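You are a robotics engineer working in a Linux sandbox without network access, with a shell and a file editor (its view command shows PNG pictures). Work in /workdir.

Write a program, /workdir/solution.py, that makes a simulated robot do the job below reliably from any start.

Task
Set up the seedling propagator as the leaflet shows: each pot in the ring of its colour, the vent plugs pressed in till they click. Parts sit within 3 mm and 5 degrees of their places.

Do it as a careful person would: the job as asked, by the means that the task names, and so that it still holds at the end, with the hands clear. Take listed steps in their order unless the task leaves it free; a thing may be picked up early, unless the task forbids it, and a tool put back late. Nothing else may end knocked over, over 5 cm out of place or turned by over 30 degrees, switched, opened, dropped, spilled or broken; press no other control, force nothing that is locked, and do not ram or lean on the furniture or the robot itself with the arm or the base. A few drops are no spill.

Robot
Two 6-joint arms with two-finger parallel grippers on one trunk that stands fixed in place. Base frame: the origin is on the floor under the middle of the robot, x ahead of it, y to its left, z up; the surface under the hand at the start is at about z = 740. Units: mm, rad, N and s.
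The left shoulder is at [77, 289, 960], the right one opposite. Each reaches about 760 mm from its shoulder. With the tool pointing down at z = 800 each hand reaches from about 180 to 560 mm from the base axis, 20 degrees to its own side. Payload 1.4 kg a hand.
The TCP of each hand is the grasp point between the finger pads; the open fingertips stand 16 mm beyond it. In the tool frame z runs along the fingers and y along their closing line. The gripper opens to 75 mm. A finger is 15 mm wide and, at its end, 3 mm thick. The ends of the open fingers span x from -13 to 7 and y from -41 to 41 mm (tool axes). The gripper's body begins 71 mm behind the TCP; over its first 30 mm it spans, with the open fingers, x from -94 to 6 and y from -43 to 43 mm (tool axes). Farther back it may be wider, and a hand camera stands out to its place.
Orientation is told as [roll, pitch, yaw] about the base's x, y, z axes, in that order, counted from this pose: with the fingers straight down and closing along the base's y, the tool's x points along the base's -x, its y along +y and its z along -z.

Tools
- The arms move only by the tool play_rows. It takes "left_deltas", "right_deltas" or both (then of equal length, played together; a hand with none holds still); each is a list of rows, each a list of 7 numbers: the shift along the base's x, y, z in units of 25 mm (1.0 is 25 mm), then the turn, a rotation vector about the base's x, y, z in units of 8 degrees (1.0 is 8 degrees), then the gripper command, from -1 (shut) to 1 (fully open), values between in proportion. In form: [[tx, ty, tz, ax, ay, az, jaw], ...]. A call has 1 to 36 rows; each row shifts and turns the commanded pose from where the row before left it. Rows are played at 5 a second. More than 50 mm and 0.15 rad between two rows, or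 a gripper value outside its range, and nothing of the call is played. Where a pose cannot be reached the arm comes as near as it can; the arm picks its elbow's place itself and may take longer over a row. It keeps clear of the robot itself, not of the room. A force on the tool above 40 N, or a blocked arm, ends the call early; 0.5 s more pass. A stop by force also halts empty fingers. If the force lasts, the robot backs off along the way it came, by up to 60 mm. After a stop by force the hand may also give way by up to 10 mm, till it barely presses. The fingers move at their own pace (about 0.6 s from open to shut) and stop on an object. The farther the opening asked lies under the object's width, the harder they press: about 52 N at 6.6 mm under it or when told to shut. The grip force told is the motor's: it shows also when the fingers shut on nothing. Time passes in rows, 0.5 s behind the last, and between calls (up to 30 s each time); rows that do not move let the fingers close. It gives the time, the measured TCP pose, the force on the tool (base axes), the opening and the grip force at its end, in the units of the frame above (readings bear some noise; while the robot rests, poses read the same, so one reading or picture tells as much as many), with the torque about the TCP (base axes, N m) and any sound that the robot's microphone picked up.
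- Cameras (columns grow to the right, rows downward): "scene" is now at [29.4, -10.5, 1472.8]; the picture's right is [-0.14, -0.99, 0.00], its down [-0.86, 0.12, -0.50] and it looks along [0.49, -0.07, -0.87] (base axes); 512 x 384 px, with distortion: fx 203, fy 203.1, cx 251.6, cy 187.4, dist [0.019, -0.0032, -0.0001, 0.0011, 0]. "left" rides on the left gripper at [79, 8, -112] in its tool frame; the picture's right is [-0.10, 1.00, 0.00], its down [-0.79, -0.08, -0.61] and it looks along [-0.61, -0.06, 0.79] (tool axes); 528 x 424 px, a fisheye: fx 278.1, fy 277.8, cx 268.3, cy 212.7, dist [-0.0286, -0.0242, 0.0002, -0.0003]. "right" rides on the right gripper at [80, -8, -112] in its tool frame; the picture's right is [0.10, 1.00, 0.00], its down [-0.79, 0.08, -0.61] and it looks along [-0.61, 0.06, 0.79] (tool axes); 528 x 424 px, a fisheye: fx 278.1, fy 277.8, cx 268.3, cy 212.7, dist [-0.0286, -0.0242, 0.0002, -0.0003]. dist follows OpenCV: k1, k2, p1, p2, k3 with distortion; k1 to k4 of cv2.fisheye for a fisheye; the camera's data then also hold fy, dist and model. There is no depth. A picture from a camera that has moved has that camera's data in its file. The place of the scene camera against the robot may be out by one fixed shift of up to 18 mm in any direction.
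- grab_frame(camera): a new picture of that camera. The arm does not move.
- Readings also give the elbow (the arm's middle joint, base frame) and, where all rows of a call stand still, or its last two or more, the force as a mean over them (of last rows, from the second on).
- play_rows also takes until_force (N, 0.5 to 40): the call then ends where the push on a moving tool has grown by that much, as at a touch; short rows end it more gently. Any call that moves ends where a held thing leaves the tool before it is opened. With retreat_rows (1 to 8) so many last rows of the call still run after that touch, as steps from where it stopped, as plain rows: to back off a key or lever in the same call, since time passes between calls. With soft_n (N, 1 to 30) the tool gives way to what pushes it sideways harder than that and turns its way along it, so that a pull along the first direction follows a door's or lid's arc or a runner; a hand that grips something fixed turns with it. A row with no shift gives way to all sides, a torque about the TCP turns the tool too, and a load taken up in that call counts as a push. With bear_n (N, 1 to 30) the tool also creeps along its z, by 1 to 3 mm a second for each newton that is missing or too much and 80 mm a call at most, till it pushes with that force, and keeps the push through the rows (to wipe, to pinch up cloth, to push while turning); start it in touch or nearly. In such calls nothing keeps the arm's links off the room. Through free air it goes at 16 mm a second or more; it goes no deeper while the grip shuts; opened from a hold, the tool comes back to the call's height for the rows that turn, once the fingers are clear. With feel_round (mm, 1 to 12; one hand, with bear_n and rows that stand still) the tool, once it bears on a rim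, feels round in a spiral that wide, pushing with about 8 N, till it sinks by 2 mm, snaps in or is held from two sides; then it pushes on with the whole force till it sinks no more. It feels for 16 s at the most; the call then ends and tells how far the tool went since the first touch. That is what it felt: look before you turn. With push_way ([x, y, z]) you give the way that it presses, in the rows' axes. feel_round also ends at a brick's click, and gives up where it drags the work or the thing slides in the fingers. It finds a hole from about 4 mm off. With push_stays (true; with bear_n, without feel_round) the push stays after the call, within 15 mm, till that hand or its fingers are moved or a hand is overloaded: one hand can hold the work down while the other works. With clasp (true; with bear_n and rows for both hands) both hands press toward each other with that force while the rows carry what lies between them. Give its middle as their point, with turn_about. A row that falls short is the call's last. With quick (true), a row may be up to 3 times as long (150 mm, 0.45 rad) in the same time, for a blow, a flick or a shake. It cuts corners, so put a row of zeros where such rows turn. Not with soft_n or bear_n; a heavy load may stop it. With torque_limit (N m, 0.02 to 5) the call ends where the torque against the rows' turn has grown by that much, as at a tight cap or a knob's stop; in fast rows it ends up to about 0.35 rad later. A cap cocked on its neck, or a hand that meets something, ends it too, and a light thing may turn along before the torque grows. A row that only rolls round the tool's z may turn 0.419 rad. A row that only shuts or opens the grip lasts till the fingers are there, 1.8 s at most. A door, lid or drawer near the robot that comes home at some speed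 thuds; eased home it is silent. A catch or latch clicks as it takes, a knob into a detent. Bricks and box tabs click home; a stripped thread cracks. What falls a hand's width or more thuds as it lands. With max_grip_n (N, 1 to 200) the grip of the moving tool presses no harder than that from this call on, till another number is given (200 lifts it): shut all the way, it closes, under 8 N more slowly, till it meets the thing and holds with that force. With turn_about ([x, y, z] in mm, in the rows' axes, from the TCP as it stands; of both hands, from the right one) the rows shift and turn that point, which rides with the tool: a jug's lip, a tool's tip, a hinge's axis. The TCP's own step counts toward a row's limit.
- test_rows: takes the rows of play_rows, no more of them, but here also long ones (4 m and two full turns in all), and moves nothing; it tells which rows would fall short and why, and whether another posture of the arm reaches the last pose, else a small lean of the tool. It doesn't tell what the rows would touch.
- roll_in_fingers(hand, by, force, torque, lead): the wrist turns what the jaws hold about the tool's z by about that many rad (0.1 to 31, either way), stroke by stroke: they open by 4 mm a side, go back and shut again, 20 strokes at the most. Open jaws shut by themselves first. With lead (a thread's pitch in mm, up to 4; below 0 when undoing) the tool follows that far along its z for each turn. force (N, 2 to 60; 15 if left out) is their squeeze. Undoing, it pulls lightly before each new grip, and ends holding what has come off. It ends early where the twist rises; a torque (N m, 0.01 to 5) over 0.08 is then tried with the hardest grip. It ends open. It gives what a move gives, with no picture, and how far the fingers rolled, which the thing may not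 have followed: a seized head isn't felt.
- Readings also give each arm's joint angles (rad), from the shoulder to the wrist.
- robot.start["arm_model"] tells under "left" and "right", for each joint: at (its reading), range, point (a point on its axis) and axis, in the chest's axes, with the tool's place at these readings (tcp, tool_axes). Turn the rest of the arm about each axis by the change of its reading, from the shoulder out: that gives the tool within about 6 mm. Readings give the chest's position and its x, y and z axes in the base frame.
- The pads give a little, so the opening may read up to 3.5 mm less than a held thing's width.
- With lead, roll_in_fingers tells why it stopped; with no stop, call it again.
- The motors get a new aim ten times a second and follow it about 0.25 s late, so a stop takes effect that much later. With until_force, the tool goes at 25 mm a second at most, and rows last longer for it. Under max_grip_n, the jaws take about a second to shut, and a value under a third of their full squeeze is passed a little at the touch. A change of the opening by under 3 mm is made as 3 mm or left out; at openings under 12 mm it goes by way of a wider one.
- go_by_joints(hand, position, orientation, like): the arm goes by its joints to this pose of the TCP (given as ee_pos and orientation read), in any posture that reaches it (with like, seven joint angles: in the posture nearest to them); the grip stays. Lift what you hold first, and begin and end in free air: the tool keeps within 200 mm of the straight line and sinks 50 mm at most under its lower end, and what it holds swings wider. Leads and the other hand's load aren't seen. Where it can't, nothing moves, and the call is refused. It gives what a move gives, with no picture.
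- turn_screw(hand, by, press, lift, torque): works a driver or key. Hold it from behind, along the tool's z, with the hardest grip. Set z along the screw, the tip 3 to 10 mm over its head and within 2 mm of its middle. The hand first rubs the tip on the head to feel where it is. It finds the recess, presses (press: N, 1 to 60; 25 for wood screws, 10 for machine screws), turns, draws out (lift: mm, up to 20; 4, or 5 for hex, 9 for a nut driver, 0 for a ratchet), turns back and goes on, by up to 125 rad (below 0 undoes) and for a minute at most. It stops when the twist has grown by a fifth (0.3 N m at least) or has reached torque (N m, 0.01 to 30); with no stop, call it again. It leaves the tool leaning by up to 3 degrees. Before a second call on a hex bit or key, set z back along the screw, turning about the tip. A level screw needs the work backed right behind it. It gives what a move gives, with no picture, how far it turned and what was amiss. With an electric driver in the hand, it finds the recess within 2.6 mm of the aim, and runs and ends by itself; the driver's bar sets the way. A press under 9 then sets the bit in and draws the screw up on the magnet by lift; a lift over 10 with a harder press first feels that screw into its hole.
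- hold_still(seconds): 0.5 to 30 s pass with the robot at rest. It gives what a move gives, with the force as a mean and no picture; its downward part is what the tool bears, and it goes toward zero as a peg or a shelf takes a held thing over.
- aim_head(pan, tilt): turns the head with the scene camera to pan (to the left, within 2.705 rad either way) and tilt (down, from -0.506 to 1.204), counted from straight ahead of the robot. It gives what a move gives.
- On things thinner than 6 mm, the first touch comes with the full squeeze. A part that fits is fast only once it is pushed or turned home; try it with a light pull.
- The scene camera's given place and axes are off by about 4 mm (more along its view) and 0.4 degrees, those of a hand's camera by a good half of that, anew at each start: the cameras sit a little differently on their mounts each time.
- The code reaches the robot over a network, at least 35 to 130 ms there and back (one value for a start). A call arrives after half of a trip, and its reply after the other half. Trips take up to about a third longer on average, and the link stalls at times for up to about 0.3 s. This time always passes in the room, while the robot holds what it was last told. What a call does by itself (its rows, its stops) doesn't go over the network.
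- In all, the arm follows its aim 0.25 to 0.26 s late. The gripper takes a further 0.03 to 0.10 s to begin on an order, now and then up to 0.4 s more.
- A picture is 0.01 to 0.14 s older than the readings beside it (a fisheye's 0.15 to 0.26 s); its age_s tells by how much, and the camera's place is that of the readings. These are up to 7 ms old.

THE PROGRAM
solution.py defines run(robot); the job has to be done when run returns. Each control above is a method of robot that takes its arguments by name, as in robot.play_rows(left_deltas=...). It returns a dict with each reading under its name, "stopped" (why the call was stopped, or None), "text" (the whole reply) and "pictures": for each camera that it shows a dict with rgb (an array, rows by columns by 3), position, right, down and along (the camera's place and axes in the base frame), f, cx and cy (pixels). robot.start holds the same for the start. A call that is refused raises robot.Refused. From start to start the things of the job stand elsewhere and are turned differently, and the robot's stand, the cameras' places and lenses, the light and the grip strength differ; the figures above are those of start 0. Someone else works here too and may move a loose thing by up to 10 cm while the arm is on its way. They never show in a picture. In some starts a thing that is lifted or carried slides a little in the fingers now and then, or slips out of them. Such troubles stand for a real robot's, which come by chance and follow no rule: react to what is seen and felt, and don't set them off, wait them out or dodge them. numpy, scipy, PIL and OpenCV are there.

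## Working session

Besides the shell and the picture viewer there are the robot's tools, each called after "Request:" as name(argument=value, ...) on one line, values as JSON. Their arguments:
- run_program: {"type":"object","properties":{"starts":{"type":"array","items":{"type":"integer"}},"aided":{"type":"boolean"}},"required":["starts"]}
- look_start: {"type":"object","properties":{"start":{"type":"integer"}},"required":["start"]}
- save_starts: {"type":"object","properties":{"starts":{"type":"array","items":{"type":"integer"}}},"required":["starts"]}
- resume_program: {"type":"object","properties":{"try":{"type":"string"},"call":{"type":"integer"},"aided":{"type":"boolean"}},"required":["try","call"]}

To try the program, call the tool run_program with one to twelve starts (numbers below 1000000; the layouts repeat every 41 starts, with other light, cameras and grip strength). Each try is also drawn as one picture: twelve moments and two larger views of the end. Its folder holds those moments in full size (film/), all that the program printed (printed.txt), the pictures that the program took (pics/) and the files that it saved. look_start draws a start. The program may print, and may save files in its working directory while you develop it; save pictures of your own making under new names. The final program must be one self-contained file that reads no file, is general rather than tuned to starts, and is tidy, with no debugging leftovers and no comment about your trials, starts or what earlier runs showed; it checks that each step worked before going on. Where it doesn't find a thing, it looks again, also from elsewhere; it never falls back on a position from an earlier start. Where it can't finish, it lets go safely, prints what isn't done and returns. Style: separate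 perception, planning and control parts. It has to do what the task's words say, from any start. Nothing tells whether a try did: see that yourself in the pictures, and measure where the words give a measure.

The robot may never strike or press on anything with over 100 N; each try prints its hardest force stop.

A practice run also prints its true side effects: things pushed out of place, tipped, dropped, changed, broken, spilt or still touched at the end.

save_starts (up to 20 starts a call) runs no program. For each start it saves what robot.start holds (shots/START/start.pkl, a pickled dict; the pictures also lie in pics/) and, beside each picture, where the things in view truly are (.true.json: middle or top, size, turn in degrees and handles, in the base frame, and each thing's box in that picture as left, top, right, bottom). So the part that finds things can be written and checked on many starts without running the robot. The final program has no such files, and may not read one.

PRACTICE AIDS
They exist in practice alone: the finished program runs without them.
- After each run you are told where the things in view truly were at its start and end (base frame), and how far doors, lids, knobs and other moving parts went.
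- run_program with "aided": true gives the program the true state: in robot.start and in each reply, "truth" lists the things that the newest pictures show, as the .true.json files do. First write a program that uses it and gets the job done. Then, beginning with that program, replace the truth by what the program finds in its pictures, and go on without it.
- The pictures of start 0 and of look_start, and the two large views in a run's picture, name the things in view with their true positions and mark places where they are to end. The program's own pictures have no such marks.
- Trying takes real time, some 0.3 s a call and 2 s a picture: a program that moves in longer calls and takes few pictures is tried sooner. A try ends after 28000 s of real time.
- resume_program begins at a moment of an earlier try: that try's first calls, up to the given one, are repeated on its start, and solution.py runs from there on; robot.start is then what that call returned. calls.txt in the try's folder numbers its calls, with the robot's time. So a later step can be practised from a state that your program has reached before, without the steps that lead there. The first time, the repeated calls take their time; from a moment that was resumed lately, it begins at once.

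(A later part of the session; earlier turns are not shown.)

Request:
run_program(starts=[254,255,256,257,258,259,260,261], aided=true)

```text
start 254: the program ran to its end; ended at 832 s after 547 calls; force stops 0; side effects: none; picture: runs/044_start254/film.png
truly, at the start (base frame, mm): green water tray middle [590.0, -141.0, 757.0], turned 170.0 degrees; grey pot rack middle [668.0, -388.0, 762.0], turned -100.0 degrees; clear dome middle [676.0, 107.0, 790.0], turned 95.0 degrees; orange seedling pot middle [429.0, -443.0, 774.0], turned -31.0 degrees; white seedling pot middle [435.0, -373.0, 773.0], turned -86.0 degrees; blue seedling pot middle [419.0, -153.0, 774.0], turned 171.0 degrees; yellow seedling pot middle [537.0, -397.0, 773.0], turned -102.0 degrees; black gauge tube middle [370.0, 124.0, 762.0], turned -91.0 degrees; orange float middle [440.0, 3.0, 773.0], turned 87.0 degrees; red vent plug middle [514.0, -2.0, 750.0], turned -180.0 degrees; red vent plug middle [448.0, 189.0, 750.0], turned 48.0 degrees; white seedling box right front ear middle [417.0, 413.0, 741.0], turned to -0.0 degrees (shut 90.0, open 0.0); white seedling box inner wall middle [372.0, 520.0, 741.0], turned to 0.0 degrees (shut 90.0, open 0.0); white seedling box wall top middle [395.0, 520.0, 741.0], turned to -0.0 degrees (shut 90.0, open 0.0); white seedling box front wall middle [419.0, 520.0, 741.0], turned to -0.0 degrees (shut 90.0, open 0.0); sealed seedling dish middle [445.0, 320.0, 748.0], turned 90.0 degrees
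truly, at the end (base frame, mm): green water tray middle [543.0, -160.0, 757.0], turned 105.0 degrees; grey pot rack middle [543.0, -160.0, 766.0], turned -75.0 degrees; clear dome middle [543.0, -161.0, 816.0], turned 105.0 degrees; orange seedling pot middle [503.0, -112.0, 778.0], turned 29.0 degrees; white seedling pot middle [532.0, -220.0, 777.0], turned -71.0 degrees; blue seedling pot middle [556.0, -100.0, 778.0], turned -173.0 degrees; yellow seedling pot middle [585.0, -207.0, 777.0], turned -87.0 degrees; black gauge tube middle [543.0, -161.0, 766.0], turned -135.0 degrees; orange float middle [543.0, -161.0, 781.0], turned 58.0 degrees; red vent plug middle [558.0, -214.0, 848.0], turned -150.0 degrees; red vent plug middle [529.0, -108.0, 848.0], turned 32.0 degrees; white seedling box inner wall middle [372.0, 520.0, 741.0], turned to 0.0 degrees (shut 90.0, open 0.0); white seedling box right front ear middle [417.0, 413.0, 741.0], turned to -0.0 degrees (shut 90.0, open 0.0); white seedling box wall top middle [395.0, 520.0, 741.0], turned to -0.0 degrees (shut 90.0, open 0.0); white seedling box front wall middle [419.0, 520.0, 741.0], turned to -0.0 degrees (shut 90.0, open 0.0); sealed seedling dish middle [445.0, 320.0, 748.0], turned 90.0 degrees
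truly, parts that move: white seedling box right front ear turns from 90 (shut) to 0 (open) degrees: -0 at the start, -0 to -0 on the way, -0 at the end; white seedling box inner wall turns from 90 (shut) to 0 (open) degrees: 0 at the start, 0 to 0 on the way, 0 at the end; white seedling box wall top turns from 90 (shut) to 0 (open) degrees: -0 at the start, -0 to -0 on the way, -0 at the end; white seedling box front wall turns from 90 (shut) to 0 (open) degrees: -0 at the start, -0 to -0 on the way, -0 at the end; white seedling box right side turns from 90 (shut) to 0 (open) degrees: 0 at the start, 0 to 0 on the way, 0 at the end; white seedling box right back ear turns from 90 (shut) to 0 (open) degrees: 0 at the start, 0 to 0 on the way, 0 at the end; white seedling box right lid wing turns from 90 (shut) to 0 (open) degrees: 0 at the start, 0 to 0 on the way, 0 at the end
The propagator is set up.

start 255: the program ran to its end; ended at 830 s after 494 calls; force stops 0; side effects: none; picture: runs/044_start255/film.png
truly, at the start (base frame, mm): green water tray middle [486.0, -22.0, 757.0], turned 110.0 degrees; grey pot rack middle [665.0, -284.0, 762.0], turned 83.0 degrees; clear dome middle [543.0, 310.0, 790.0], turned -102.0 degrees; orange seedling pot middle [273.0, -236.0, 774.0], turned 89.0 degrees; white seedling pot middle [503.0, -379.0, 773.0], turned -68.0 degrees; blue seedling pot middle [323.0, -165.0, 774.0], turned -32.0 degrees; yellow seedling pot middle [309.0, -60.0, 773.0], turned -134.0 degrees; black gauge tube middle [277.0, 10.0, 762.0], turned -102.0 degrees; orange float middle [305.0, 83.0, 773.0], turned 118.0 degrees; red vent plug middle [377.0, 283.0, 750.0], turned 74.0 degrees; red vent plug middle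 [261.0, 303.0, 750.0], turned -59.0 degrees; orange seal ring middle [425.0, -675.0, 742.0], turned 90.0 degrees; green filter cap middle [530.0, -670.0, 778.0], turned -90.0 degrees; yellow filter screen middle [425.0, -755.0, 769.0], turned 90.0 degrees; sealed seedling dish middle [345.0, 470.0, 748.0], turned 90.0 degrees
truly, at the end (base frame, mm): green water tray middle [486.0, -22.0, 757.0], turned 109.0 degrees; grey pot rack middle [485.0, -23.0, 766.0], turned 109.0 degrees; clear dome middle [485.0, -22.0, 816.0], turned 109.0 degrees; orange seedling pot middle [529.0, -65.0, 778.0], turned -161.0 degrees; white seedling pot middle [492.0, 40.0, 777.0], turned -18.0 degrees; blue seedling pot middle [479.0, -84.0, 778.0], turned -27.0 degrees; yellow seedling pot middle [441.0, 20.0, 777.0], turned -145.0 degrees; black gauge tube middle [486.0, -22.0, 766.0], turned -143.0 degrees; orange float middle [486.0, -22.0, 781.0], turned 93.0 degrees; red vent plug middle [504.0, -74.0, 848.0], turned 34.0 degrees; red vent plug middle [467.0, 30.0, 848.0], turned -11.0 degrees; sealed seedling dish middle [345.0, 470.0, 748.0], turned 90.0 degrees; white seedling box right front ear middle [317.0, 563.0, 741.0], turned to -0.0 degrees (shut 90.0, open 0.0); white seedling box right side middle [406.0, 563.0, 741.0], turned to 0.0 degrees (shut 90.0, open 0.0); moss brick middle [465.0, 470.0, 748.0], turned -2.0 degrees; white seedling box inner wall middle [271.0, 670.0, 741.0], turned to 0.0 degrees (shut 90.0, open 0.0)
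truly, parts that move: white seedling box right front ear turns from 90 (shut) to 0 (open) degrees: -0 at the start, -0 to -0 on the way, -0 at the end; white seedling box right side turns from 90 (shut) to 0 (open) degrees: 0 at the start, 0 to 0 on the way, 0 at the end; white seedling box inner wall turns from 90 (shut) to 0 (open) degrees: 0 at the start, 0 to 0 on the way, 0 at the end; white seedling box right back ear turns from 90 (shut) to 0 (open) degrees: 0 at the start, 0 to 0 on the way, 0 at the end; white seedling box right lid wing turns from 90 (shut) to 0 (open) degrees: 0 at the start, 0 to 0 on the way, 0 at the end
Trying again: the orange pot is not where it was.
The propagator is set up.

start 256: the program ran to its end; ended at 819 s after 496 calls; force stops 0; side effects: none; picture: runs/044_start256/film.png
truly, at the start (base frame, mm): green water tray middle [493.0, -34.0, 757.0], turned 79.0 degrees; grey pot rack middle [453.0, -261.0, 762.0], turned 98.0 degrees; clear dome middle [438.0, 306.0, 790.0], turned 139.0 degrees; orange seedling pot middle [248.0, -41.0, 774.0], turned 44.0 degrees; white seedling pot middle [284.0, -169.0, 773.0], turned 90.0 degrees; blue seedling pot middle [218.0, -205.0, 774.0], turned 35.0 degrees; yellow seedling pot middle [329.0, -102.0, 773.0], turned -173.0 degrees; black gauge tube middle [403.0, 130.0, 762.0], turned 61.0 degrees; orange float middle [343.0, 136.0, 773.0], turned 115.0 degrees; red vent plug middle [207.0, 120.0, 750.0], turned -111.0 degrees; red vent plug middle [239.0, 283.0, 750.0], turned 167.0 degrees; sealed seedling dish middle [295.0, 470.0, 748.0], turned 90.0 degrees; moss brick middle [415.0, 470.0, 748.0], turned -2.0 degrees
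truly, at the end (base frame, mm): green water tray middle [492.0, -33.0, 757.0], turned 79.0 degrees; grey pot rack middle [492.0, -33.0, 766.0], turned 78.0 degrees; clear dome middle [492.0, -33.0, 816.0], turned 79.0 degrees; orange seedling pot middle [508.0, -93.0, 778.0], turned -26.0 degrees; white seedling pot middle [529.0, 17.0, 777.0], turned 140.0 degrees; blue seedling pot middle [453.0, -81.0, 778.0], turned -51.0 degrees; yellow seedling pot middle [476.0, 27.0, 777.0], turned -168.0 degrees; black gauge tube middle [492.0, -32.0, 766.0], turned 2.0 degrees; orange float middle [491.0, -33.0, 781.0], turned 90.0 degrees; red vent plug middle [481.0, -87.0, 848.0], turned 164.0 degrees; red vent plug middle [502.0, 21.0, 848.0], turned 51.0 degrees; sealed seedling dish middle [295.0, 470.0, 748.0], turned 90.0 degrees; white seedling box right front ear middle [267.0, 563.0, 741.0], turned to -0.0 degrees (shut 90.0, open 0.0); moss brick middle [415.0, 470.0, 748.0], turned -2.0 degrees; white seedling box right side middle [356.0, 563.0, 741.0], turned to 0.0 degrees (shut 90.0, open 0.0); white seedling box inner wall middle [221.0, 670.0, 741.0], turned to 0.0 degrees (shut 90.0, open 0.0)
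truly, parts that move: white seedling box right front ear turns from 90 (shut) to 0 (open) degrees: -0 at the start, -0 to -0 on the way, -0 at the end; white seedling box right side turns from 90 (shut) to 0 (open) degrees: 0 at the start, 0 to 0 on the way, 0 at the end; white seedling box inner wall turns from 90 (shut) to 0 (open) degrees: 0 at the start, 0 to 0 on the way, 0 at the end; white seedling box right back ear turns from 90 (shut) to 0 (open) degrees: 0 at the start, 0 to 0 on the way, 0 at the end; white seedling box right lid wing turns from 90 (shut) to 0 (open) degrees: 0 at the start, 0 to 0 on the way, 0 at the end
The propagator is set up.

start 257: the program ran to its end; ended at 777 s after 460 calls; force stops 0; side effects: none; picture: runs/044_start257/film.png
truly, at the start (base frame, mm): green water tray middle [356.0, -50.0, 757.0], turned -98.0 degrees; grey pot rack middle [519.0, -300.0, 762.0], turned 79.0 degrees; clear dome middle [412.0, 202.0, 790.0], turned -152.0 degrees; orange seedling pot middle [496.0, -10.0, 774.0], turned -53.0 degrees; white seedling pot middle [322.0, -306.0, 773.0], turned 144.0 degrees; blue seedling pot middle [236.0, -248.0, 774.0], turned -68.0 degrees; yellow seedling pot middle [229.0, -155.0, 773.0], turned 35.0 degrees; black gauge tube middle [230.0, 226.0, 762.0], turned -10.0 degrees; orange float middle [272.0, 114.0, 773.0], turned 87.0 degrees; red vent plug middle [219.0, 73.0, 750.0], turned 63.0 degrees; red vent plug middle [228.0, 298.0, 750.0], turned -137.0 degrees; sealed seedling dish middle [295.0, 420.0, 748.0], turned 90.0 degrees; moss brick middle [415.0, 420.0, 748.0], turned -2.0 degrees; white seedling box right side middle [356.0, 513.0, 741.0], turned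 to 0.0 degrees (shut 90.0, open 0.0); white seedling box right front ear middle [267.0, 513.0, 741.0], turned to -0.0 degrees (shut 90.0, open 0.0); white seedling box right back ear middle [443.0, 513.0, 741.0], turned to 0.0 degrees (shut 90.0, open 0.0)
truly, at the end (base frame, mm): green water tray middle [355.0, -50.0, 757.0], turned -98.0 degrees; grey pot rack middle [354.0, -50.0, 766.0], turned 82.0 degrees; clear dome middle [355.0, -51.0, 816.0], turned -98.0 degrees; orange seedling pot middle [374.0, -110.0, 778.0], turned -61.0 degrees; white seedling pot middle [390.0, 2.0, 777.0], turned 165.0 degrees; blue seedling pot middle [319.0, -103.0, 778.0], turned -61.0 degrees; yellow seedling pot middle [335.0, 10.0, 777.0], turned 12.0 degrees; black gauge tube middle [356.0, -50.0, 766.0], turned 23.0 degrees; orange float middle [356.0, -51.0, 781.0], turned 64.0 degrees; red vent plug middle [347.0, -105.0, 848.0], turned -22.0 degrees; red vent plug middle [362.0, 3.0, 848.0], turned -53.0 degrees; sealed seedling dish middle [295.0, 420.0, 748.0], turned 90.0 degrees; white seedling box right front ear middle [267.0, 513.0, 741.0], turned to -0.0 degrees (shut 90.0, open 0.0); white seedling box right side middle [356.0, 513.0, 741.0], turned to 0.0 degrees (shut 90.0, open 0.0); moss brick middle [415.0, 420.0, 748.0], turned -2.0 degrees; white seedling box inner wall middle [221.0, 620.0, 741.0], turned to 0.0 degrees (shut 90.0, open 0.0)
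truly, parts that move: white seedling box right side turns from 90 (shut) to 0 (open) degrees: 0 at the start, 0 to 0 on the way, 0 at the end; white seedling box right front ear turns from 90 (shut) to 0 (open) degrees: -0 at the start, -0 to -0 on the way, -0 at the end; white seedling box right back ear turns from 90 (shut) to 0 (open) degrees: 0 at the start, 0 to 0 on the way, 0 at the end; white seedling box inner wall turns from 90 (shut) to 0 (open) degrees: 0 at the start, 0 to 0 on the way, 0 at the end; white seedling box right lid wing turns from 90 (shut) to 0 (open) degrees: 0 at the start, 0 to 0 on the way, 0 at the end
The propagator is set up.

start 258: the program ran to its end; ended at 919 s after 571 calls; force stops 0; side effects: none; picture: runs/044_start258/film.png
truly, at the start (base frame, mm): green water tray middle [407.0, -199.0, 757.0], turned -105.0 degrees; grey pot rack middle [419.0, -578.0, 762.0], turned -113.0 degrees; clear dome middle [468.0, 84.0, 790.0], turned 107.0 degrees; orange seedling pot middle [359.0, -382.0, 774.0], turned -44.0 degrees; white seedling pot middle [245.0, -58.0, 773.0], turned 175.0 degrees; blue seedling pot middle [286.0, -361.0, 774.0], turned 3.0 degrees; yellow seedling pot middle [669.0, -478.0, 773.0], turned -84.0 degrees; black gauge tube middle [323.0, 162.0, 762.0], turned -37.0 degrees; orange float middle [347.0, 43.0, 773.0], turned 85.0 degrees; red vent plug middle [542.0, -78.0, 750.0], turned 37.0 degrees; red vent plug middle [268.0, -116.0, 750.0], turned -165.0 degrees; sealed seedling dish middle [345.0, 270.0, 748.0], turned 90.0 degrees; moss brick middle [465.0, 270.0, 748.0], turned -2.0 degrees; white seedling box right front ear middle [317.0, 363.0, 741.0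], turned to -0.0 degrees (shut 90.0, open 0.0); white seedling box right side middle [406.0, 363.0, 741.0], turned to 0.0 degrees (shut 90.0, open 0.0)
truly, at the end (base frame, mm): green water tray middle [407.0, -200.0, 757.0], turned -105.0 degrees; grey pot rack middle [406.0, -200.0, 766.0], turned -105.0 degrees; clear dome middle [406.0, -200.0, 816.0], turned 75.0 degrees; orange seedling pot middle [396.0, -138.0, 778.0], turned 43.0 degrees; white seedling pot middle [366.0, -248.0, 777.0], turned 114.0 degrees; blue seedling pot middle [446.0, -153.0, 778.0], turned 63.0 degrees; yellow seedling pot middle [420.0, -260.0, 777.0], turned -70.0 degrees; black gauge tube middle [407.0, -201.0, 766.0], turned -105.0 degrees; orange float middle [408.0, -201.0, 781.0], turned 40.0 degrees; red vent plug middle [391.0, -253.0, 848.0], turned -25.0 degrees; red vent plug middle [420.0, -147.0, 848.0], turned 150.0 degrees; white seedling box inner wall middle [272.0, 470.0, 741.0], turned to 0.0 degrees (shut 90.0, open 0.0); white seedling box wall top middle [295.0, 470.0, 741.0], turned to -0.0 degrees (shut 90.0, open 0.0); white seedling box front wall middle [319.0, 470.0, 741.0], turned to -0.0 degrees (shut 90.0, open 0.0); white seedling box right front ear middle [317.0, 363.0, 741.0], turned to -0.0 degrees (shut 90.0, open 0.0); white seedling box left front ear middle [317.0, 577.0, 741.0], turned to -0.0 degrees (shut 90.0, open 0.0)
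truly, parts that move: white seedling box right front ear turns from 90 (shut) to 0 (open) degrees: -0 at the start, -0 to -0 on the way, -0 at the end; white seedling box right side turns from 90 (shut) to 0 (open) degrees: 0 at the start, 0 to 0 on the way, 0 at the end; white seedling box inner wall turns from 90 (shut) to 0 (open) degrees: 0 at the start, 0 to 0 on the way, 0 at the end; white seedling box wall top turns from 90 (shut) to 0 (open) degrees: -0 at the start, -0 to -0 on the way, -0 at the end; white seedling box front wall turns from 90 (shut) to 0 (open) degrees: -0 at the start, -0 to -0 on the way, -0 at the end; white seedling box left front ear turns from 90 (shut) to 0 (open) degrees: -0 at the start, -0 to -0 on the way, -0 at the end; white seedling box right back ear turns from 90 (shut) to 0 (open) degrees: 0 at the start, 0 to 0 on the way, 0 at the end; white seedling box back wall turns from 90 (shut) to 0 (open) degrees: -0 at the start, -0 to -0 on the way, -0 at the end
Trying again: the orange pot is not where it was.
The propagator is set up.

start 259: the program ran to its end; ended at 878 s after 536 calls; force stops 0; side effects: none; picture: runs/044_start259/film.png
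truly, at the start (base frame, mm): green water tray middle [469.0, -133.0, 757.0], turned -145.0 degrees; grey pot rack middle [700.0, -217.0, 762.0], turned -106.0 degrees; clear dome middle [624.0, 114.0, 790.0], turned 11.0 degrees; orange seedling pot middle [394.0, -462.0, 774.0], turned -4.0 degrees; white seedling pot middle [738.0, -369.0, 773.0], turned -36.0 degrees; blue seedling pot middle [460.0, -324.0, 774.0], turned -12.0 degrees; yellow seedling pot middle [559.0, -341.0, 773.0], turned 32.0 degrees; black gauge tube middle [407.0, 163.0, 762.0], turned 4.0 degrees; orange float middle [386.0, 34.0, 773.0], turned 74.0 degrees; red vent plug middle [456.0, 142.0, 750.0], turned 51.0 degrees; red vent plug middle [629.0, 2.0, 750.0], turned -148.0 degrees; white seedling box right front ear middle [417.0, 413.0, 741.0], turned to -0.0 degrees (shut 90.0, open 0.0); white seedling box inner wall middle [372.0, 520.0, 741.0], turned to 0.0 degrees (shut 90.0, open 0.0); white seedling box wall top middle [395.0, 520.0, 741.0], turned to -0.0 degrees (shut 90.0, open 0.0); white seedling box front wall middle [419.0, 520.0, 741.0], turned to -0.0 degrees (shut 90.0, open 0.0); sealed seedling dish middle [445.0, 320.0, 748.0], turned 90.0 degrees
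truly, at the end (base frame, mm): green water tray middle [468.0, -131.0, 757.0], turned -145.0 degrees; grey pot rack middle [467.0, -131.0, 766.0], turned -145.0 degrees; clear dome middle [468.0, -133.0, 816.0], turned 35.0 degrees; orange seedling pot middle [498.0, -78.0, 778.0], turned 1.0 degrees; white seedling pot middle [406.0, -141.0, 777.0], turned 74.0 degrees; blue seedling pot middle [529.0, -120.0, 778.0], turned -18.0 degrees; yellow seedling pot middle [438.0, -184.0, 777.0], turned 22.0 degrees; black gauge tube middle [468.0, -131.0, 766.0], turned -93.0 degrees; orange float middle [468.0, -130.0, 781.0], turned 65.0 degrees; red vent plug middle [423.0, -164.0, 848.0], turned 26.0 degrees; red vent plug middle [513.0, -101.0, 848.0], turned -144.0 degrees; white seedling box inner wall middle [372.0, 520.0, 741.0], turned to 0.0 degrees (shut 90.0, open 0.0); white seedling box wall top middle [395.0, 520.0, 741.0], turned to -0.0 degrees (shut 90.0, open 0.0); white seedling box right front ear middle [417.0, 413.0, 741.0], turned to -0.0 degrees (shut 90.0, open 0.0); white seedling box front wall middle [419.0, 520.0, 741.0], turned to -0.0 degrees (shut 90.0, open 0.0); sealed seedling dish middle [445.0, 320.0, 748.0], turned 90.0 degrees
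truly, parts that move: white seedling box right front ear turns from 90 (shut) to 0 (open) degrees: -0 at the start, -0 to -0 on the way, -0 at the end; white seedling box inner wall turns from 90 (shut) to 0 (open) degrees: 0 at the start, 0 to 0 on the way, 0 at the end; white seedling box wall top turns from 90 (shut) to 0 (open) degrees: -0 at the start, -0 to -0 on the way, -0 at the end; white seedling box front wall turns from 90 (shut) to 0 (open) degrees: -0 at the start, -0 to -0 on the way, -0 at the end; white seedling box right side turns from 90 (shut) to 0 (open) degrees: 0 at the start, 0 to 0 on the way, 0 at the end; white seedling box right back ear turns from 90 (shut) to 0 (open) degrees: 0 at the start, 0 to 0 on the way, 0 at the end; white seedling box right lid wing turns from 90 (shut) to 0 (open) degrees: 0 at the start, 0 to 0 on the way, 0 at the end
The propagator is set up.

start 260: the program ran to its end; ended at 1396 s after 884 calls; force stops 0; side effects: none; picture: runs/044_start260/film.png
truly, at the start (base frame, mm): green water tray middle [575.0, 30.0, 757.0], turned -172.0 degrees; grey pot rack middle [733.0, -265.0, 762.0], turned -91.0 degrees; clear dome middle [572.0, 245.0, 790.0], turned 134.0 degrees; orange seedling pot middle [345.0, -355.0, 774.0], turned -119.0 degrees; white seedling pot middle [451.0, -339.0, 773.0], turned -3.0 degrees; blue seedling pot middle [420.0, -22.0, 774.0], turned 1.0 degrees; yellow seedling pot middle [422.0, -184.0, 773.0], turned 133.0 degrees; black gauge tube middle [407.0, 87.0, 762.0], turned -77.0 degrees; orange float middle [343.0, 57.0, 773.0], turned 75.0 degrees; red vent plug middle [408.0, 192.0, 750.0], turned 24.0 degrees; red vent plug middle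 [354.0, -94.0, 750.0], turned -59.0 degrees; sealed seedling dish middle [395.0, 420.0, 748.0], turned 90.0 degrees; white seedling box right front ear middle [367.0, 513.0, 741.0], turned to -0.0 degrees (shut 90.0, open 0.0); white seedling box inner wall middle [322.0, 620.0, 741.0], turned to 0.0 degrees (shut 90.0, open 0.0); white seedling box wall top middle [345.0, 620.0, 741.0], turned to -0.0 degrees (shut 90.0, open 0.0); white seedling box right side middle [456.0, 513.0, 741.0], turned to 0.0 degrees (shut 90.0, open 0.0)
truly, at the end (base frame, mm): green water tray middle [535.0, -123.0, 757.0], turned 135.0 degrees; grey pot rack middle [536.0, -123.0, 766.0], turned -45.0 degrees; clear dome middle [535.0, -123.0, 816.0], turned 135.0 degrees; orange seedling pot middle [477.0, -102.0, 778.0], turned -89.0 degrees; white seedling pot middle [557.0, -182.0, 777.0], turned 42.0 degrees; blue seedling pot middle [514.0, -65.0, 778.0], turned -13.0 degrees; yellow seedling pot middle [595.0, -145.0, 777.0], turned 131.0 degrees; black gauge tube middle [536.0, -124.0, 766.0], turned -89.0 degrees; red vent plug middle [574.0, -162.0, 848.0], turned 148.0 degrees; red vent plug middle [496.0, -84.0, 848.0], turned -164.0 degrees; sealed seedling dish middle [395.0, 420.0, 748.0], turned 90.0 degrees; white seedling box right front ear middle [367.0, 513.0, 741.0], turned to -0.0 degrees (shut 90.0, open 0.0); white seedling box inner wall middle [322.0, 620.0, 741.0], turned to 0.0 degrees (shut 90.0, open 0.0); white seedling box wall top middle [345.0, 620.0, 741.0], turned to -0.0 degrees (shut 90.0, open 0.0); white seedling box front wall middle [369.0, 620.0, 741.0], turned to -0.0 degrees (shut 90.0, open 0.0); white seedling box right side middle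 [456.0, 513.0, 741.0], turned to 0.0 degrees (shut 90.0, open 0.0)
truly, parts that move: white seedling box right front ear turns from 90 (shut) to 0 (open) degrees: -0 at the start, -0 to -0 on the way, -0 at the end; white seedling box inner wall turns from 90 (shut) to 0 (open) degrees: 0 at the start, 0 to 0 on the way, 0 at the end; white seedling box wall top turns from 90 (shut) to 0 (open) degrees: -0 at the start, -0 to -0 on the way, -0 at the end; white seedling box right side turns from 90 (shut) to 0 (open) degrees: 0 at the start, 0 to 0 on the way, 0 at the end; white seedling box front wall turns from 90 (shut) to 0 (open) degrees: -0 at the start, -0 to -0 on the way, -0 at the end; white seedling box right back ear turns from 90 (shut) to 0 (open) degrees: 0 at the start, 0 to 0 on the way, 0 at the end; white seedling box right lid wing turns from 90 (shut) to 0 (open) degrees: 0 at the start, 0 to 0 on the way, 0 at the end
Trying again: the plug cannot be put down as it is held.
Trying again: the right arm was stopped (the held thing left the tool).
The propagator is set up.

start 261: the program ran to its end; ended at 1138 s after 646 calls; force stops 0; side effects: none; picture: runs/044_start261/film.png
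truly, at the start (base frame, mm): green water tray middle [621.0, 53.0, 757.0], turned -172.0 degrees; grey pot rack middle [676.0, -250.0, 762.0], turned -10.0 degrees; clear dome middle [543.0, 348.0, 790.0], turned -4.0 degrees; orange seedling pot middle [655.0, -121.0, 774.0], turned -66.0 degrees; white seedling pot middle [460.0, -106.0, 773.0], turned 105.0 degrees; blue seedling pot middle [521.0, -293.0, 774.0], turned -121.0 degrees; yellow seedling pot middle [427.0, 59.0, 773.0], turned 53.0 degrees; black gauge tube middle [407.0, 137.0, 762.0], turned -39.0 degrees; orange float middle [420.0, 182.0, 773.0], turned 122.0 degrees; red vent plug middle [396.0, -5.0, 750.0], turned -152.0 degrees; red vent plug middle [673.0, 198.0, 750.0], turned -179.0 degrees; sealed seedling dish middle [495.0, 470.0, 748.0], turned 90.0 degrees; white seedling box right front ear middle [467.0, 563.0, 741.0], turned to -0.0 degrees (shut 90.0, open 0.0); moss brick middle [615.0, 470.0, 748.0], turned -2.0 degrees
truly, at the end (base frame, mm): green water tray middle [552.0, 76.0, 757.0], turned -105.0 degrees; grey pot rack middle [551.0, 77.0, 766.0], turned -105.0 degrees; clear dome middle [551.0, 75.0, 816.0], turned -105.0 degrees; orange seedling pot middle [541.0, 138.0, 778.0], turned -82.0 degrees; white seedling pot middle [510.0, 29.0, 777.0], turned 89.0 degrees; blue seedling pot middle [594.0, 125.0, 778.0], turned -61.0 degrees; yellow seedling pot middle [564.0, 15.0, 777.0], turned 52.0 degrees; black gauge tube middle [551.0, 78.0, 766.0], turned 9.0 degrees; orange float middle [551.0, 78.0, 781.0], turned 108.0 degrees; red vent plug middle [566.0, 128.0, 848.0], turned -108.0 degrees; red vent plug middle [537.0, 22.0, 848.0], turned -150.0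 degrees; sealed seedling dish middle [495.0, 470.0, 748.0], turned 90.0 degrees; white seedling box right front ear middle [467.0, 563.0, 741.0], turned to -0.0 degrees (shut 90.0, open 0.0); white seedling box inner wall middle [421.0, 670.0, 741.0], turned to 0.0 degrees (shut 90.0, open 0.0); white seedling box wall top middle [445.0, 670.0, 741.0], turned to -0.0 degrees (shut 90.0, open 0.0); white seedling box front wall middle [469.0, 670.0, 741.0], turned to -0.0 degrees (shut 90.0, open 0.0)
truly, parts that move: white seedling box right front ear turns from 90 (shut) to 0 (open) degrees: -0 at the start, -0 to -0 on the way, -0 at the end; white seedling box inner wall turns from 90 (shut) to 0 (open) degrees: 0 at the start, 0 to 0 on the way, 0 at the end; white seedling box wall top turns from 90 (shut) to 0 (open) degrees: -0 at the start, -0 to -0 on the way, -0 at the end; white seedling box front wall turns from 90 (shut) to 0 (open) degrees: -0 at the start, -0 to -0 on the way, -0 at the end; white seedling box right side turns from 90 (shut) to 0 (open) degrees: 0 at the start, 0 to 0 on the way, 0 at the end; white seedling box right back ear turns from 90 (shut) to 0 (open) degrees: 0 at the start, 0 to 0 on the way, 0 at the end; white seedling box right lid wing turns from 90 (shut) to 0 (open) degrees: 0 at the start, 0 to 0 on the way, 0 at the end
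Trying again: the tray is not where it was.
The propagator is set up.
```

```bash
cd /workdir; export OMP_NUM_THREADS=1 OPENBLAS_NUM_THREADS=1; python tmp/final.py 044; python tmp/pottray.py 044; python tmp/sum.py 044_start260; for d in runs/044*; do grep -h centred $d/dbg.txt | awk '{print}' ; echo; done | head -120
```

```text
044_start254 rack 0.0 dome 1.0 tube 1.0/1.0 t0 float 0.0/1.0 t0 y 1.4/1.4 t0 w 1.2/1.2 t0 b 1.8/1.8 t0 o 1.1/1.1 t0
044_start255 rack 1.4 dome 1.0 tube 1.4/0.0 t0 float 0.0/0.0 t0 y 1.2/2.5 t0 w 1.3/1.3 t0 b 1.5/0.4 t0 o 2.2/1.4 t0
044_start256 rack 0.0 dome 0.0 tube 1.0/1.0 t0 float 1.4/1.0 t0 y 1.3/0.2 t0 w 1.3/0.3 t0 b 1.5/2.6 t0 o 1.3/0.2 t0
044_start257 rack 1.0 dome 1.0 tube 2.0/1.0 t0 float 1.0/1.4 t0 y 0.8/1.3 t0 w 1.5/0.6 t0 b 1.4/2.0 t0 o 1.3/0.8 t0
044_start258 rack 1.0 dome 1.0 tube 1.4/1.0 t0 float 1.0/1.4 t0 y 2.6/1.8 t0 w 1.1/1.0 t0 b 0.6/1.6 t0 o 1.8/1.1 t0
044_start259 rack 1.0 dome 2.0 tube 1.0/0.0 t0 float 1.0/1.0 t0 y 1.9/1.3 t0 w 0.4/0.6 t0 b 1.2/1.1 t0 o 1.4/1.3 t0
044_start260 rack 1.0 dome 0.0 tube 1.0/1.4 t0 float 0.0/1.4 t0 y 1.5/2.0 t0 w 0.6/1.5 t0 b 1.6/0.8 t0 o 0.6/0.8 t0
044_start261 rack 1.4 dome 1.4 tube 1.0/2.2 t0 float 0.0/2.2 t0 y 1.7/0.4 t0 w 1.0/1.4 t0 b 2.6/2.4 t0 o 1.6/1.1 t0
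(32, 3, 4)
down true [-0.33  0.2 ] [1.23 1.16] est [0.28 0.34] [1.11 1.06] err [0.61 0.15] [0.93 0.55] vs end [1.62 0.89] pct [1.61 2.41 3.01 3.13]
released true [-0.08  0.3 ] [1.11 0.92] est [0.09 0.2 ] [1.1  0.98] err [ 0.17 -0.09] [0.72 0.61] vs end [0.58 0.46] pct [1.26 2.36 2.58 2.79]
end true [-0.09  0.15] [1.03 0.9 ] est [-0.39  0.29] [1.24 1.03] err [-0.3   0.14] [1.07 0.49] vs end [0. 0.] pct [1.26 1.98 2.49 2.57]
[[-0.1   0.1   6.11]
 [ 0.28 -0.17  2.92]
 [ 0.49  0.11  0.49]
 [ 0.72  0.1  -0.35]]
[[1.21 0.89 2.08]
 [1.46 0.9  1.7 ]
 [1.11 0.82 1.45]
 [1.11 0.75 0.94]]
044_start260 
    55 tray r10/20(16.1)> r5.71 
   128 rack r7/35(3.8) ..... d3.68 . d3.56 ... d4.11 .... d8.4 r5.98 
   309 rack r7/10(0.2) .... d1.18 r1.62 ok 
   376 tube r22/15(0.3) .... d0.58 r0.23 ok 
   450 float r12/10(0.0) . d2.02 r1.01 ok 
   504 yellow pot r42/20(0.3) .. d0.75 r2.15 ok 
   563 white pot r42/10(0.2) . d1.71 r1.93 ok 
   619 orange pot r42/10(0.2) .. d3.0 r2.48 ok 
   677 blue pot r42/10(0.2) . d1.68 r3.54 ok S:rack 
   736 dome l47/15(4.3)> r3.5 
   787 dome r47/25(0.8) .... d2.13 r2.5 ok 
   881 plug r28/10(0.2) .... d6.45 .... d6.46 .... d1.45 P9 r1.2 ok 
  1039 plug r28/30(1.4) [the plug cannot be put down as it is held] r7.85 
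  1086 plug r28/25(0.9) T:'stopped in row 4 (right hand): the held thing left the tool; the commanded p [the right arm was stopped (the held thing left the tool)] S:plug RF32/0.97/t90 
  1128 plug l28/-80(13.5) r0.59 S:plug 
  1201 plug l28/50(11.3)> r2.87 
  1258 plug r28/25(1.3) .... d8.78 .... d1.71 P9 r1.23 ok S:dome END 1396.5
 343.7 centred [ 1.5 -1.1  0.5][-0.1 -1.3  0. ] [1.6 0.1 0. ] -0.78
 345.2 centred [-1.2 -1.6 -1.9][-0.2 -0.8  0. ] [1.6 0.1 0. ] -0.78
 346.4 centred [-0.3 -1.3  1.3][ 0.1 -0.8 -0. ] [1.6 0.1 0. ] -0.78
 347.5 centred [-1.6 -0.3 -1.2][ 0.1 -0.7 -0. ] [1.6 0.1 0. ] -0.78
 348.8 centred [-0.5 -0.6  0.6][ 0.  -0.8  0. ] [1.6 0.1 0. ] -0.78
 396.3 centred [-1.7  0.5  0.5][-0.3  0.6  0. ] [0.4 0.6 0. ] -0.49
 398.3 centred [-3.3 -0.9 -2.8][-0.3  1.   0. ] [0.4 0.6 0. ] -0.49
 399.5 centred [-1.4 -0.5  0. ][-0.3  0.6  0. ] [0.4 0.6 0. ] -0.49
 400.6 centred [-3.  -1.3 -5.3][-0.3  0.8  0. ] [0.4 0.6 0. ] -0.49
 401.8 centred [-1.  -0.9 -2.2][-0.3  0.5  0. ] [0.4 0.6 0. ] -0.49
 402.9 centred [-2.4  0.7 -2.7][ 0.   0.8 -0. ] [0.4 0.6 0. ] -0.49
 460.6 centred [-1.2 -0.2  0.5][ 0.1 -0.2 -0. ] [-0.6  0.8  0. ] 0.14
 462.4 centred [-0.4 -0.4 -0.7][ 0.1 -0.3 -0. ] [-0.6  0.8  0. ] 0.14
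 505.3 centred [-1.4 -1.6  0.5][-0.2  0.8  0. ] [-1.1 -0.   0. ] -0.06
 507.3 centred [-2.3 -1.2 -1.6][-0.2  0.9  0. ] [-1.1 -0.   0. ] -0.06
 508.5 centred [-2.6 -1.3 -0.9][-0.2  1.   0. ] [-1.1 -0.   0. ] -0.06
 509.6 centred [0.4 0.2 0.5][-0.1  0.4  0. ] [-1.1 -0.   0. ] -0.06

 328.3 centred [0.7 1.  0.5][-0.1  0.2  0. ] [ 0.9 -0.8  0. ] 0.38
 330.0 centred [0.4 0.2 0. ][-0.3  0.3  0. ] [ 0.9 -0.8  0. ] 0.38
 439.6 centred [1.9 0.4 0.5][ 0.9 -1.2 -0. ] [1.  0.4 0. ] -0.75
 441.5 centred [-2.2 -2.7 -3.3][ 0.3 -0.6 -0. ] [1.  0.4 0. ] -0.75
 442.6 centred [-1.4 -2.3 -2.5][ 0.3 -0.7 -0. ] [1.  0.4 0. ] -0.75
 443.8 centred [-0.7 -2.  -1.9][ 0.4 -0.8 -0. ] [1.  0.4 0. ] -0.75
 445.0 centred [ 0.6 -1.3 -0.8][ 0.5 -0.9 -0. ] [1.  0.4 0. ] -0.75
 446.1 centred [ 2.1 -0.7  0.9][ 0.6 -1.1 -0. ] [1.  0.4 0. ] -0.75
 525.0 centred [-1.4 -1.4  0.5][ 0.1  0.2 -0. ] [-0.3 -0.   0. ] 0.91
 527.5 centred [-0.9  0.  -0. ][ 0.2 -0.1 -0. ] [-0.3 -0.   0. ] 0.91
 583.7 centred [1.2 0.1 0.5][ 0.1 -0.2 -0. ] [-0.5 -0.4  0. ] 0.05
 585.6 centred [ 0.5  0.3 -0.4][ 0.  -0.1  0. ] [-0.5 -0.4  0. ] 0.05

 326.2 centred [ 1.  -0.6  0.5][-0.   0.2  0. ] [ 1.  -1.1  0. ] 0.13
 327.9 centred [-0.2 -0.2 -0.2][0.  0.4 0. ] [ 1.  -1.1  0. ] 0.13
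 390.9 centred [-0.7  0.4  0.5][ 0.5  0.7 -0. ] [ 0.9 -0.4  0. ] 0.15
 444.0 centred [-2.5  0.2  0.5][ 0.4  0.6 -0. ] [ 0.3 -0.1  0. ] 0.42
 445.9 centred [-1.8 -0.2 -1.3][ 0.3  0.5 -0. ] [ 0.3 -0.1  0. ] 0.42
 447.1 centred [-1.3 -0.3 -0.3][ 0.2  0.5 -0. ] [ 0.3 -0.1  0. ] 0.42
 448.3 centred [ 1.  -0.3  0. ][ 0.2 -0.  -0. ] [ 0.3 -0.1  0. ] 0.42
 449.5 centred [-0.1 -0.1  0.3][ 0.3  0.2 -0. ] [ 0.3 -0.1  0. ] 0.42
 514.9 centred [-0.2 -0.3  0.5][-0.1 -0.3  0. ] [ 0.7 -0.6  0. ] -0.31

 366.5 centred [ 0.2 -1.8  0.5][-0.4  0.2  0. ] [ 0.1 -1.3  0. ] 0.72
 368.2 centred [ 0.7 -0.2 -0.9][-0.1 -0.1  0. ] [ 0.1 -1.3  0. ] 0.72
 418.6 centred [ 0.2 -0.8  0.5][-0.5  1.1  0. ] [ 0.8 -1.   0. ] 0.07
 464.8 centred [ 0.3 -1.4  0.5][ 0.6 -0.2 -0. ] [ 0.9 -1.   0. ] -0.44
 466.5 centred [ 0.8 -0.6  0.3][ 0.7 -0.4 -0. ] [ 0.9 -1.   0. ] -0.44
 467.6 centred [ 0.5 -0.8 -0.1][ 0.6 -0.4 -0. ] [ 0.9 -1.   0. ] -0.44
 468.8 centred [ 0.1 -1.1  0.1][ 0.6 -0.4 -0. ] [ 0.9 -1.   0. ] -0.44
 470.0 centred [ 0.4 -0.9 -0.3][ 0.6 -0.4 -0. ] [ 0.9 -1.   0. ] -0.44
 471.2 centred [ 0.1 -1.1  0. ][ 0.5 -0.3 -0. ] [ 0.9 -1.   0. ] -0.44
 523.7 centred [0.7 0.3 0.5][-0.2  0.2  0. ] [ 1.5 -0.7  0. ] -1.07

 478.2 centred [-3.3 -0.3  0.5][-0.4  0.9  0. ] [-1.3 -0.1  0. ] 1.27
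 480.0 centred [-3.5 -0.4 -0.8][-0.4  0.8  0. ] [-1.3 -0.1  0. ] 1.27
 481.2 centred [-1.5 -1.  -0.5][-0.1  0.7  0. ] [-1.3 -0.1  0. ] 1.27
 482.4 centred [-1.4  0.1 -0.5][-0.4  0.8  0. ] [-1.3 -0.1  0. ] 1.27
 483.6 centred [-1.4  0.1 -0.5][-0.4  0.8  0. ] [-1.3 -0.1  0. ] 1.27
 484.9 centred [-1.9 -0.2 -0.5][-0.3  0.9  0. ] [-1.3 -0.1  0. ] 1.27
 543.8 centred [-0.6 -0.3  0.5][-0.1  0.4  0. ] [-1.4  0.3  0. ] 0.86
 614.3 centred [-1.8  0.2  0.5][-0.1  0.2  0. ] [-0.4  0.6  0. ] -1.09
 616.4 centred [-1.8  0.2 -0.1][-0.1 -0.3  0. ] [-0.4  0.6  0. ] -1.09
 617.6 centred [-2.   0.2 -0.4][-0.1 -0.2  0. ] [-0.4  0.6  0. ] -1.09
 618.8 centred [-2.9  0.  -0.9][-0.1 -0.1  0. ] [-0.4  0.6  0. ] -1.09
 620.0 centred [-4.2 -0.9 -1.7][-0.1  0.1  0. ] [-0.4  0.6  0. ] -1.09
 621.2 centred [-3.7 -0.8 -1.5][-0.1 -0.   0. ] [-0.4  0.6  0. ] -1.09
 686.7 centred [1.7 1.5 0.5][0.2 0.6 0. ] [-0.2  0.3  0. ] 0.6
 688.8 centred [ 2.1  1.2 -0.3][-0.1  0.5  0. ] [-0.2  0.3  0. ] 0.6
 690.0 centred [ 1.1  0.7 -0.3][-0.2  0.7  0. ] [-0.2  0.3  0. ] 0.6
 691.2 centred [ 1.1  0.7 -0.3][-0.2  0.7  0. ] [-0.2  0.3  0. ] 0.6
 692.5 centred [ 1.1  0.7 -0.3][-0.2  0.7  0. ] [-0.2  0.3  0. ] 0.6
 693.7 centred [ 1.1  0.7 -0.3][-0.2  0.7  0. ] [-0.2  0.3  0. ] 0.6

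 343.2 centred [-0.2  0.7  0.5][0. 1. 0.] [ 0.1 -0.   0. ] -0.22
 400.7 centred [-0.5 -0.6  0.5][-0.2  0.3  0. ] [-0.8 -0.   0. ] 0.35
 462.3 centred [-0.7 -0.9  0.5][ 0.4  1.3 -0. ] [ 0.2 -0.1  0. ] -0.15
 464.1 centred [-0.5 -0.2 -3. ][-0.1  1.   0. ] [ 0.2 -0.1  0. ] -0.15
 569.2 centred [0.1 0.5 0.5][-0.4  0.1  0. ] [-0.1  0.1  0. ] -0.09

 551.4 centred [0.5 1.6 0.5][ 0.  -0.1  0. ] [0.1 1.4 0. ] -0.62
 553.2 centred [-4.6  0.5 -5.7][-0.2  0.8 -0. ] [0.1 1.4 0. ] -0.62
 554.3 centred [-2.4  0.8 -1.7][-0.2  0.4 -0. ] [0.1 1.4 0. ] -0.62
 555.5 centred [-0.1  1.8 -0.5][-0.  0.  0.] [0.1 1.4 0. ] -0.62
 556.6 centred [-0.2  1.5 -1. ][-0.1 -0.   0. ] [0.1 1.4 0. ] -0.62
 557.8 centred [-0.2  1.5 -1. ][-0.1 -0.   0. ] [0.1 1.4 0. ] -0.62
 612.3 centred [-0.8 -0.6  0.5][-0.3  0.5 -0. ] [-0.2  0.8  0. ] -0.71
 614.2 centred [-1.6 -0.8 -0.5][-0.3  0.6 -0. ] [-0.2  0.8  0. ] -0.71
 615.4 centred [0.7 0.2 0.7][-0.1  0.2 -0. ] [-0.2  0.8  0. ] -0.71
 667.2 centred [1.1 0.  0.5][ 0.1 -0.9  0. ] [-0.   0.7  0. ] -2.4
 669.0 centred [-2.9 -2.6 -1.6][-0.2 -0.1  0. ] [-0.   0.7  0. ] -2.4
 670.2 centred [-2.4 -0.3 -0.4][-0.1 -0.3  0. ] [-0.   0.7  0. ] -2.4
 671.3 centred [-1.7 -1.8 -0.4][-0.1 -0.2  0. ] [-0.   0.7  0. ] -2.4
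 672.5 centred [-1.8 -0.2 -0.4][-0.1 -0.4  0. ] [-0.   0.7  0. ] -2.4
 673.6 centred [ 0.1 -0.9 -0.4][ 0.1 -0.6  0. ] [-0.   0.7  0. ] -2.4
 720.0 centred [-1.9 -0.1  0.5][-0.8  1.8  0. ] [-1.6 -0.3  0. ] 0.54
 722.0 centred [ 0.7  0.3 -1.7][-0.8  1.2  0. ] [-1.6 -0.3  0. ] 0.54

 533.4 centred [ 0.3 -3.   0.5][-0.1  0.   0. ] [ 0.8 -2.1  0. ] 0.6
 535.3 centred [ 0.1 -3.  -3.8][-0. -0.  0.] [ 0.8 -2.1  0. ] 0.6
 536.5 centred [ 1.3 -2.2 -0.7][ 0.  -0.2  0. ] [ 0.8 -2.1  0. ] 0.6
 537.7 centred [ 1.8 -1.7 -0.1][ 0.2 -0.3  0. ] [ 0.8 -2.1  0. ] 0.6
 538.9 centred [ 0.9 -0.9 -0.1][ 0.1 -0.2  0. ] [ 0.8 -2.1  0. ] 0.6
 540.1 centred [ 0.6 -1.2  0.3][ 0.  -0.1  0. ] [ 0.8 -2.1  0. ] 0.6
 604.2 centred [-0.4 -2.   0.5][-0.4 -0.3  0. ] [ 1.4 -2.4  0. ] -1.2
 606.1 centred [-0.1 -1.2  0.4][-0.2 -0.4  0. ] [ 1.4 -2.4  0. ] -1.2
 607.3 centred [-0.3 -0.2  0.8][-0.2 -0.2  0. ] [ 1.4 -2.4  0. ] -1.2
 723.5 centred [-1.2 -1.2  0.5][ 0.3  0.4 -0. ] [ 0.4 -1.2  0. ] 0.04
 725.4 centred [-1.3 -1.1 -0.2][ 0.3  0.6 -0. ] [ 0.4 -1.2  0. ] 0.04
 726.6 centred [ 0.5 -1.7  0.6][ 0.2  0.4 -0. ] [ 0.4 -1.2  0. ] 0.04
 727.8 centred [-0.7 -1.2 -0.4][ 0.3  0.6 -0. ] [ 0.4 -1.2  0. ] 0.04
 729.0 centred [-1.9 -0.9 -0.5][ 0.3  0.9 -0. ] [ 0.4 -1.2  0. ] 0.04
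 730.2 centred [-1.2 -1.   0.3][ 0.3  0.8 -0. ] [ 0.4 -1.2  0. ] 0.04
 844.6 centred [-0.  -1.8  0.5][-0.1  0.1  0. ] [-0.3 -0.9  0. ] 0.0
 846.6 centred [-0.6 -1.4 -0.1][ 0.   0.2 -0. ] [-0.3 -0.9  0. ] 0.0
 847.8 centred [-1.3 -1.4 -0.1][ 0.   0.4 -0. ] [-0.3 -0.9  0. ] 0.0
 849.0 centred [-0.9 -1.5  0.4][ 0.   0.3 -0. ] [-0.3 -0.9  0. ] 0.0
 850.2 centred [-1.2 -1.4 -0.8][ 0.   0.3 -0. ] [-0.3 -0.9  0. ] 0.0
 851.4 centred [-0.7 -1.6 -0. ][ 0.   0.3 -0. ] [-0.3 -0.9  0. ] 0.0
```

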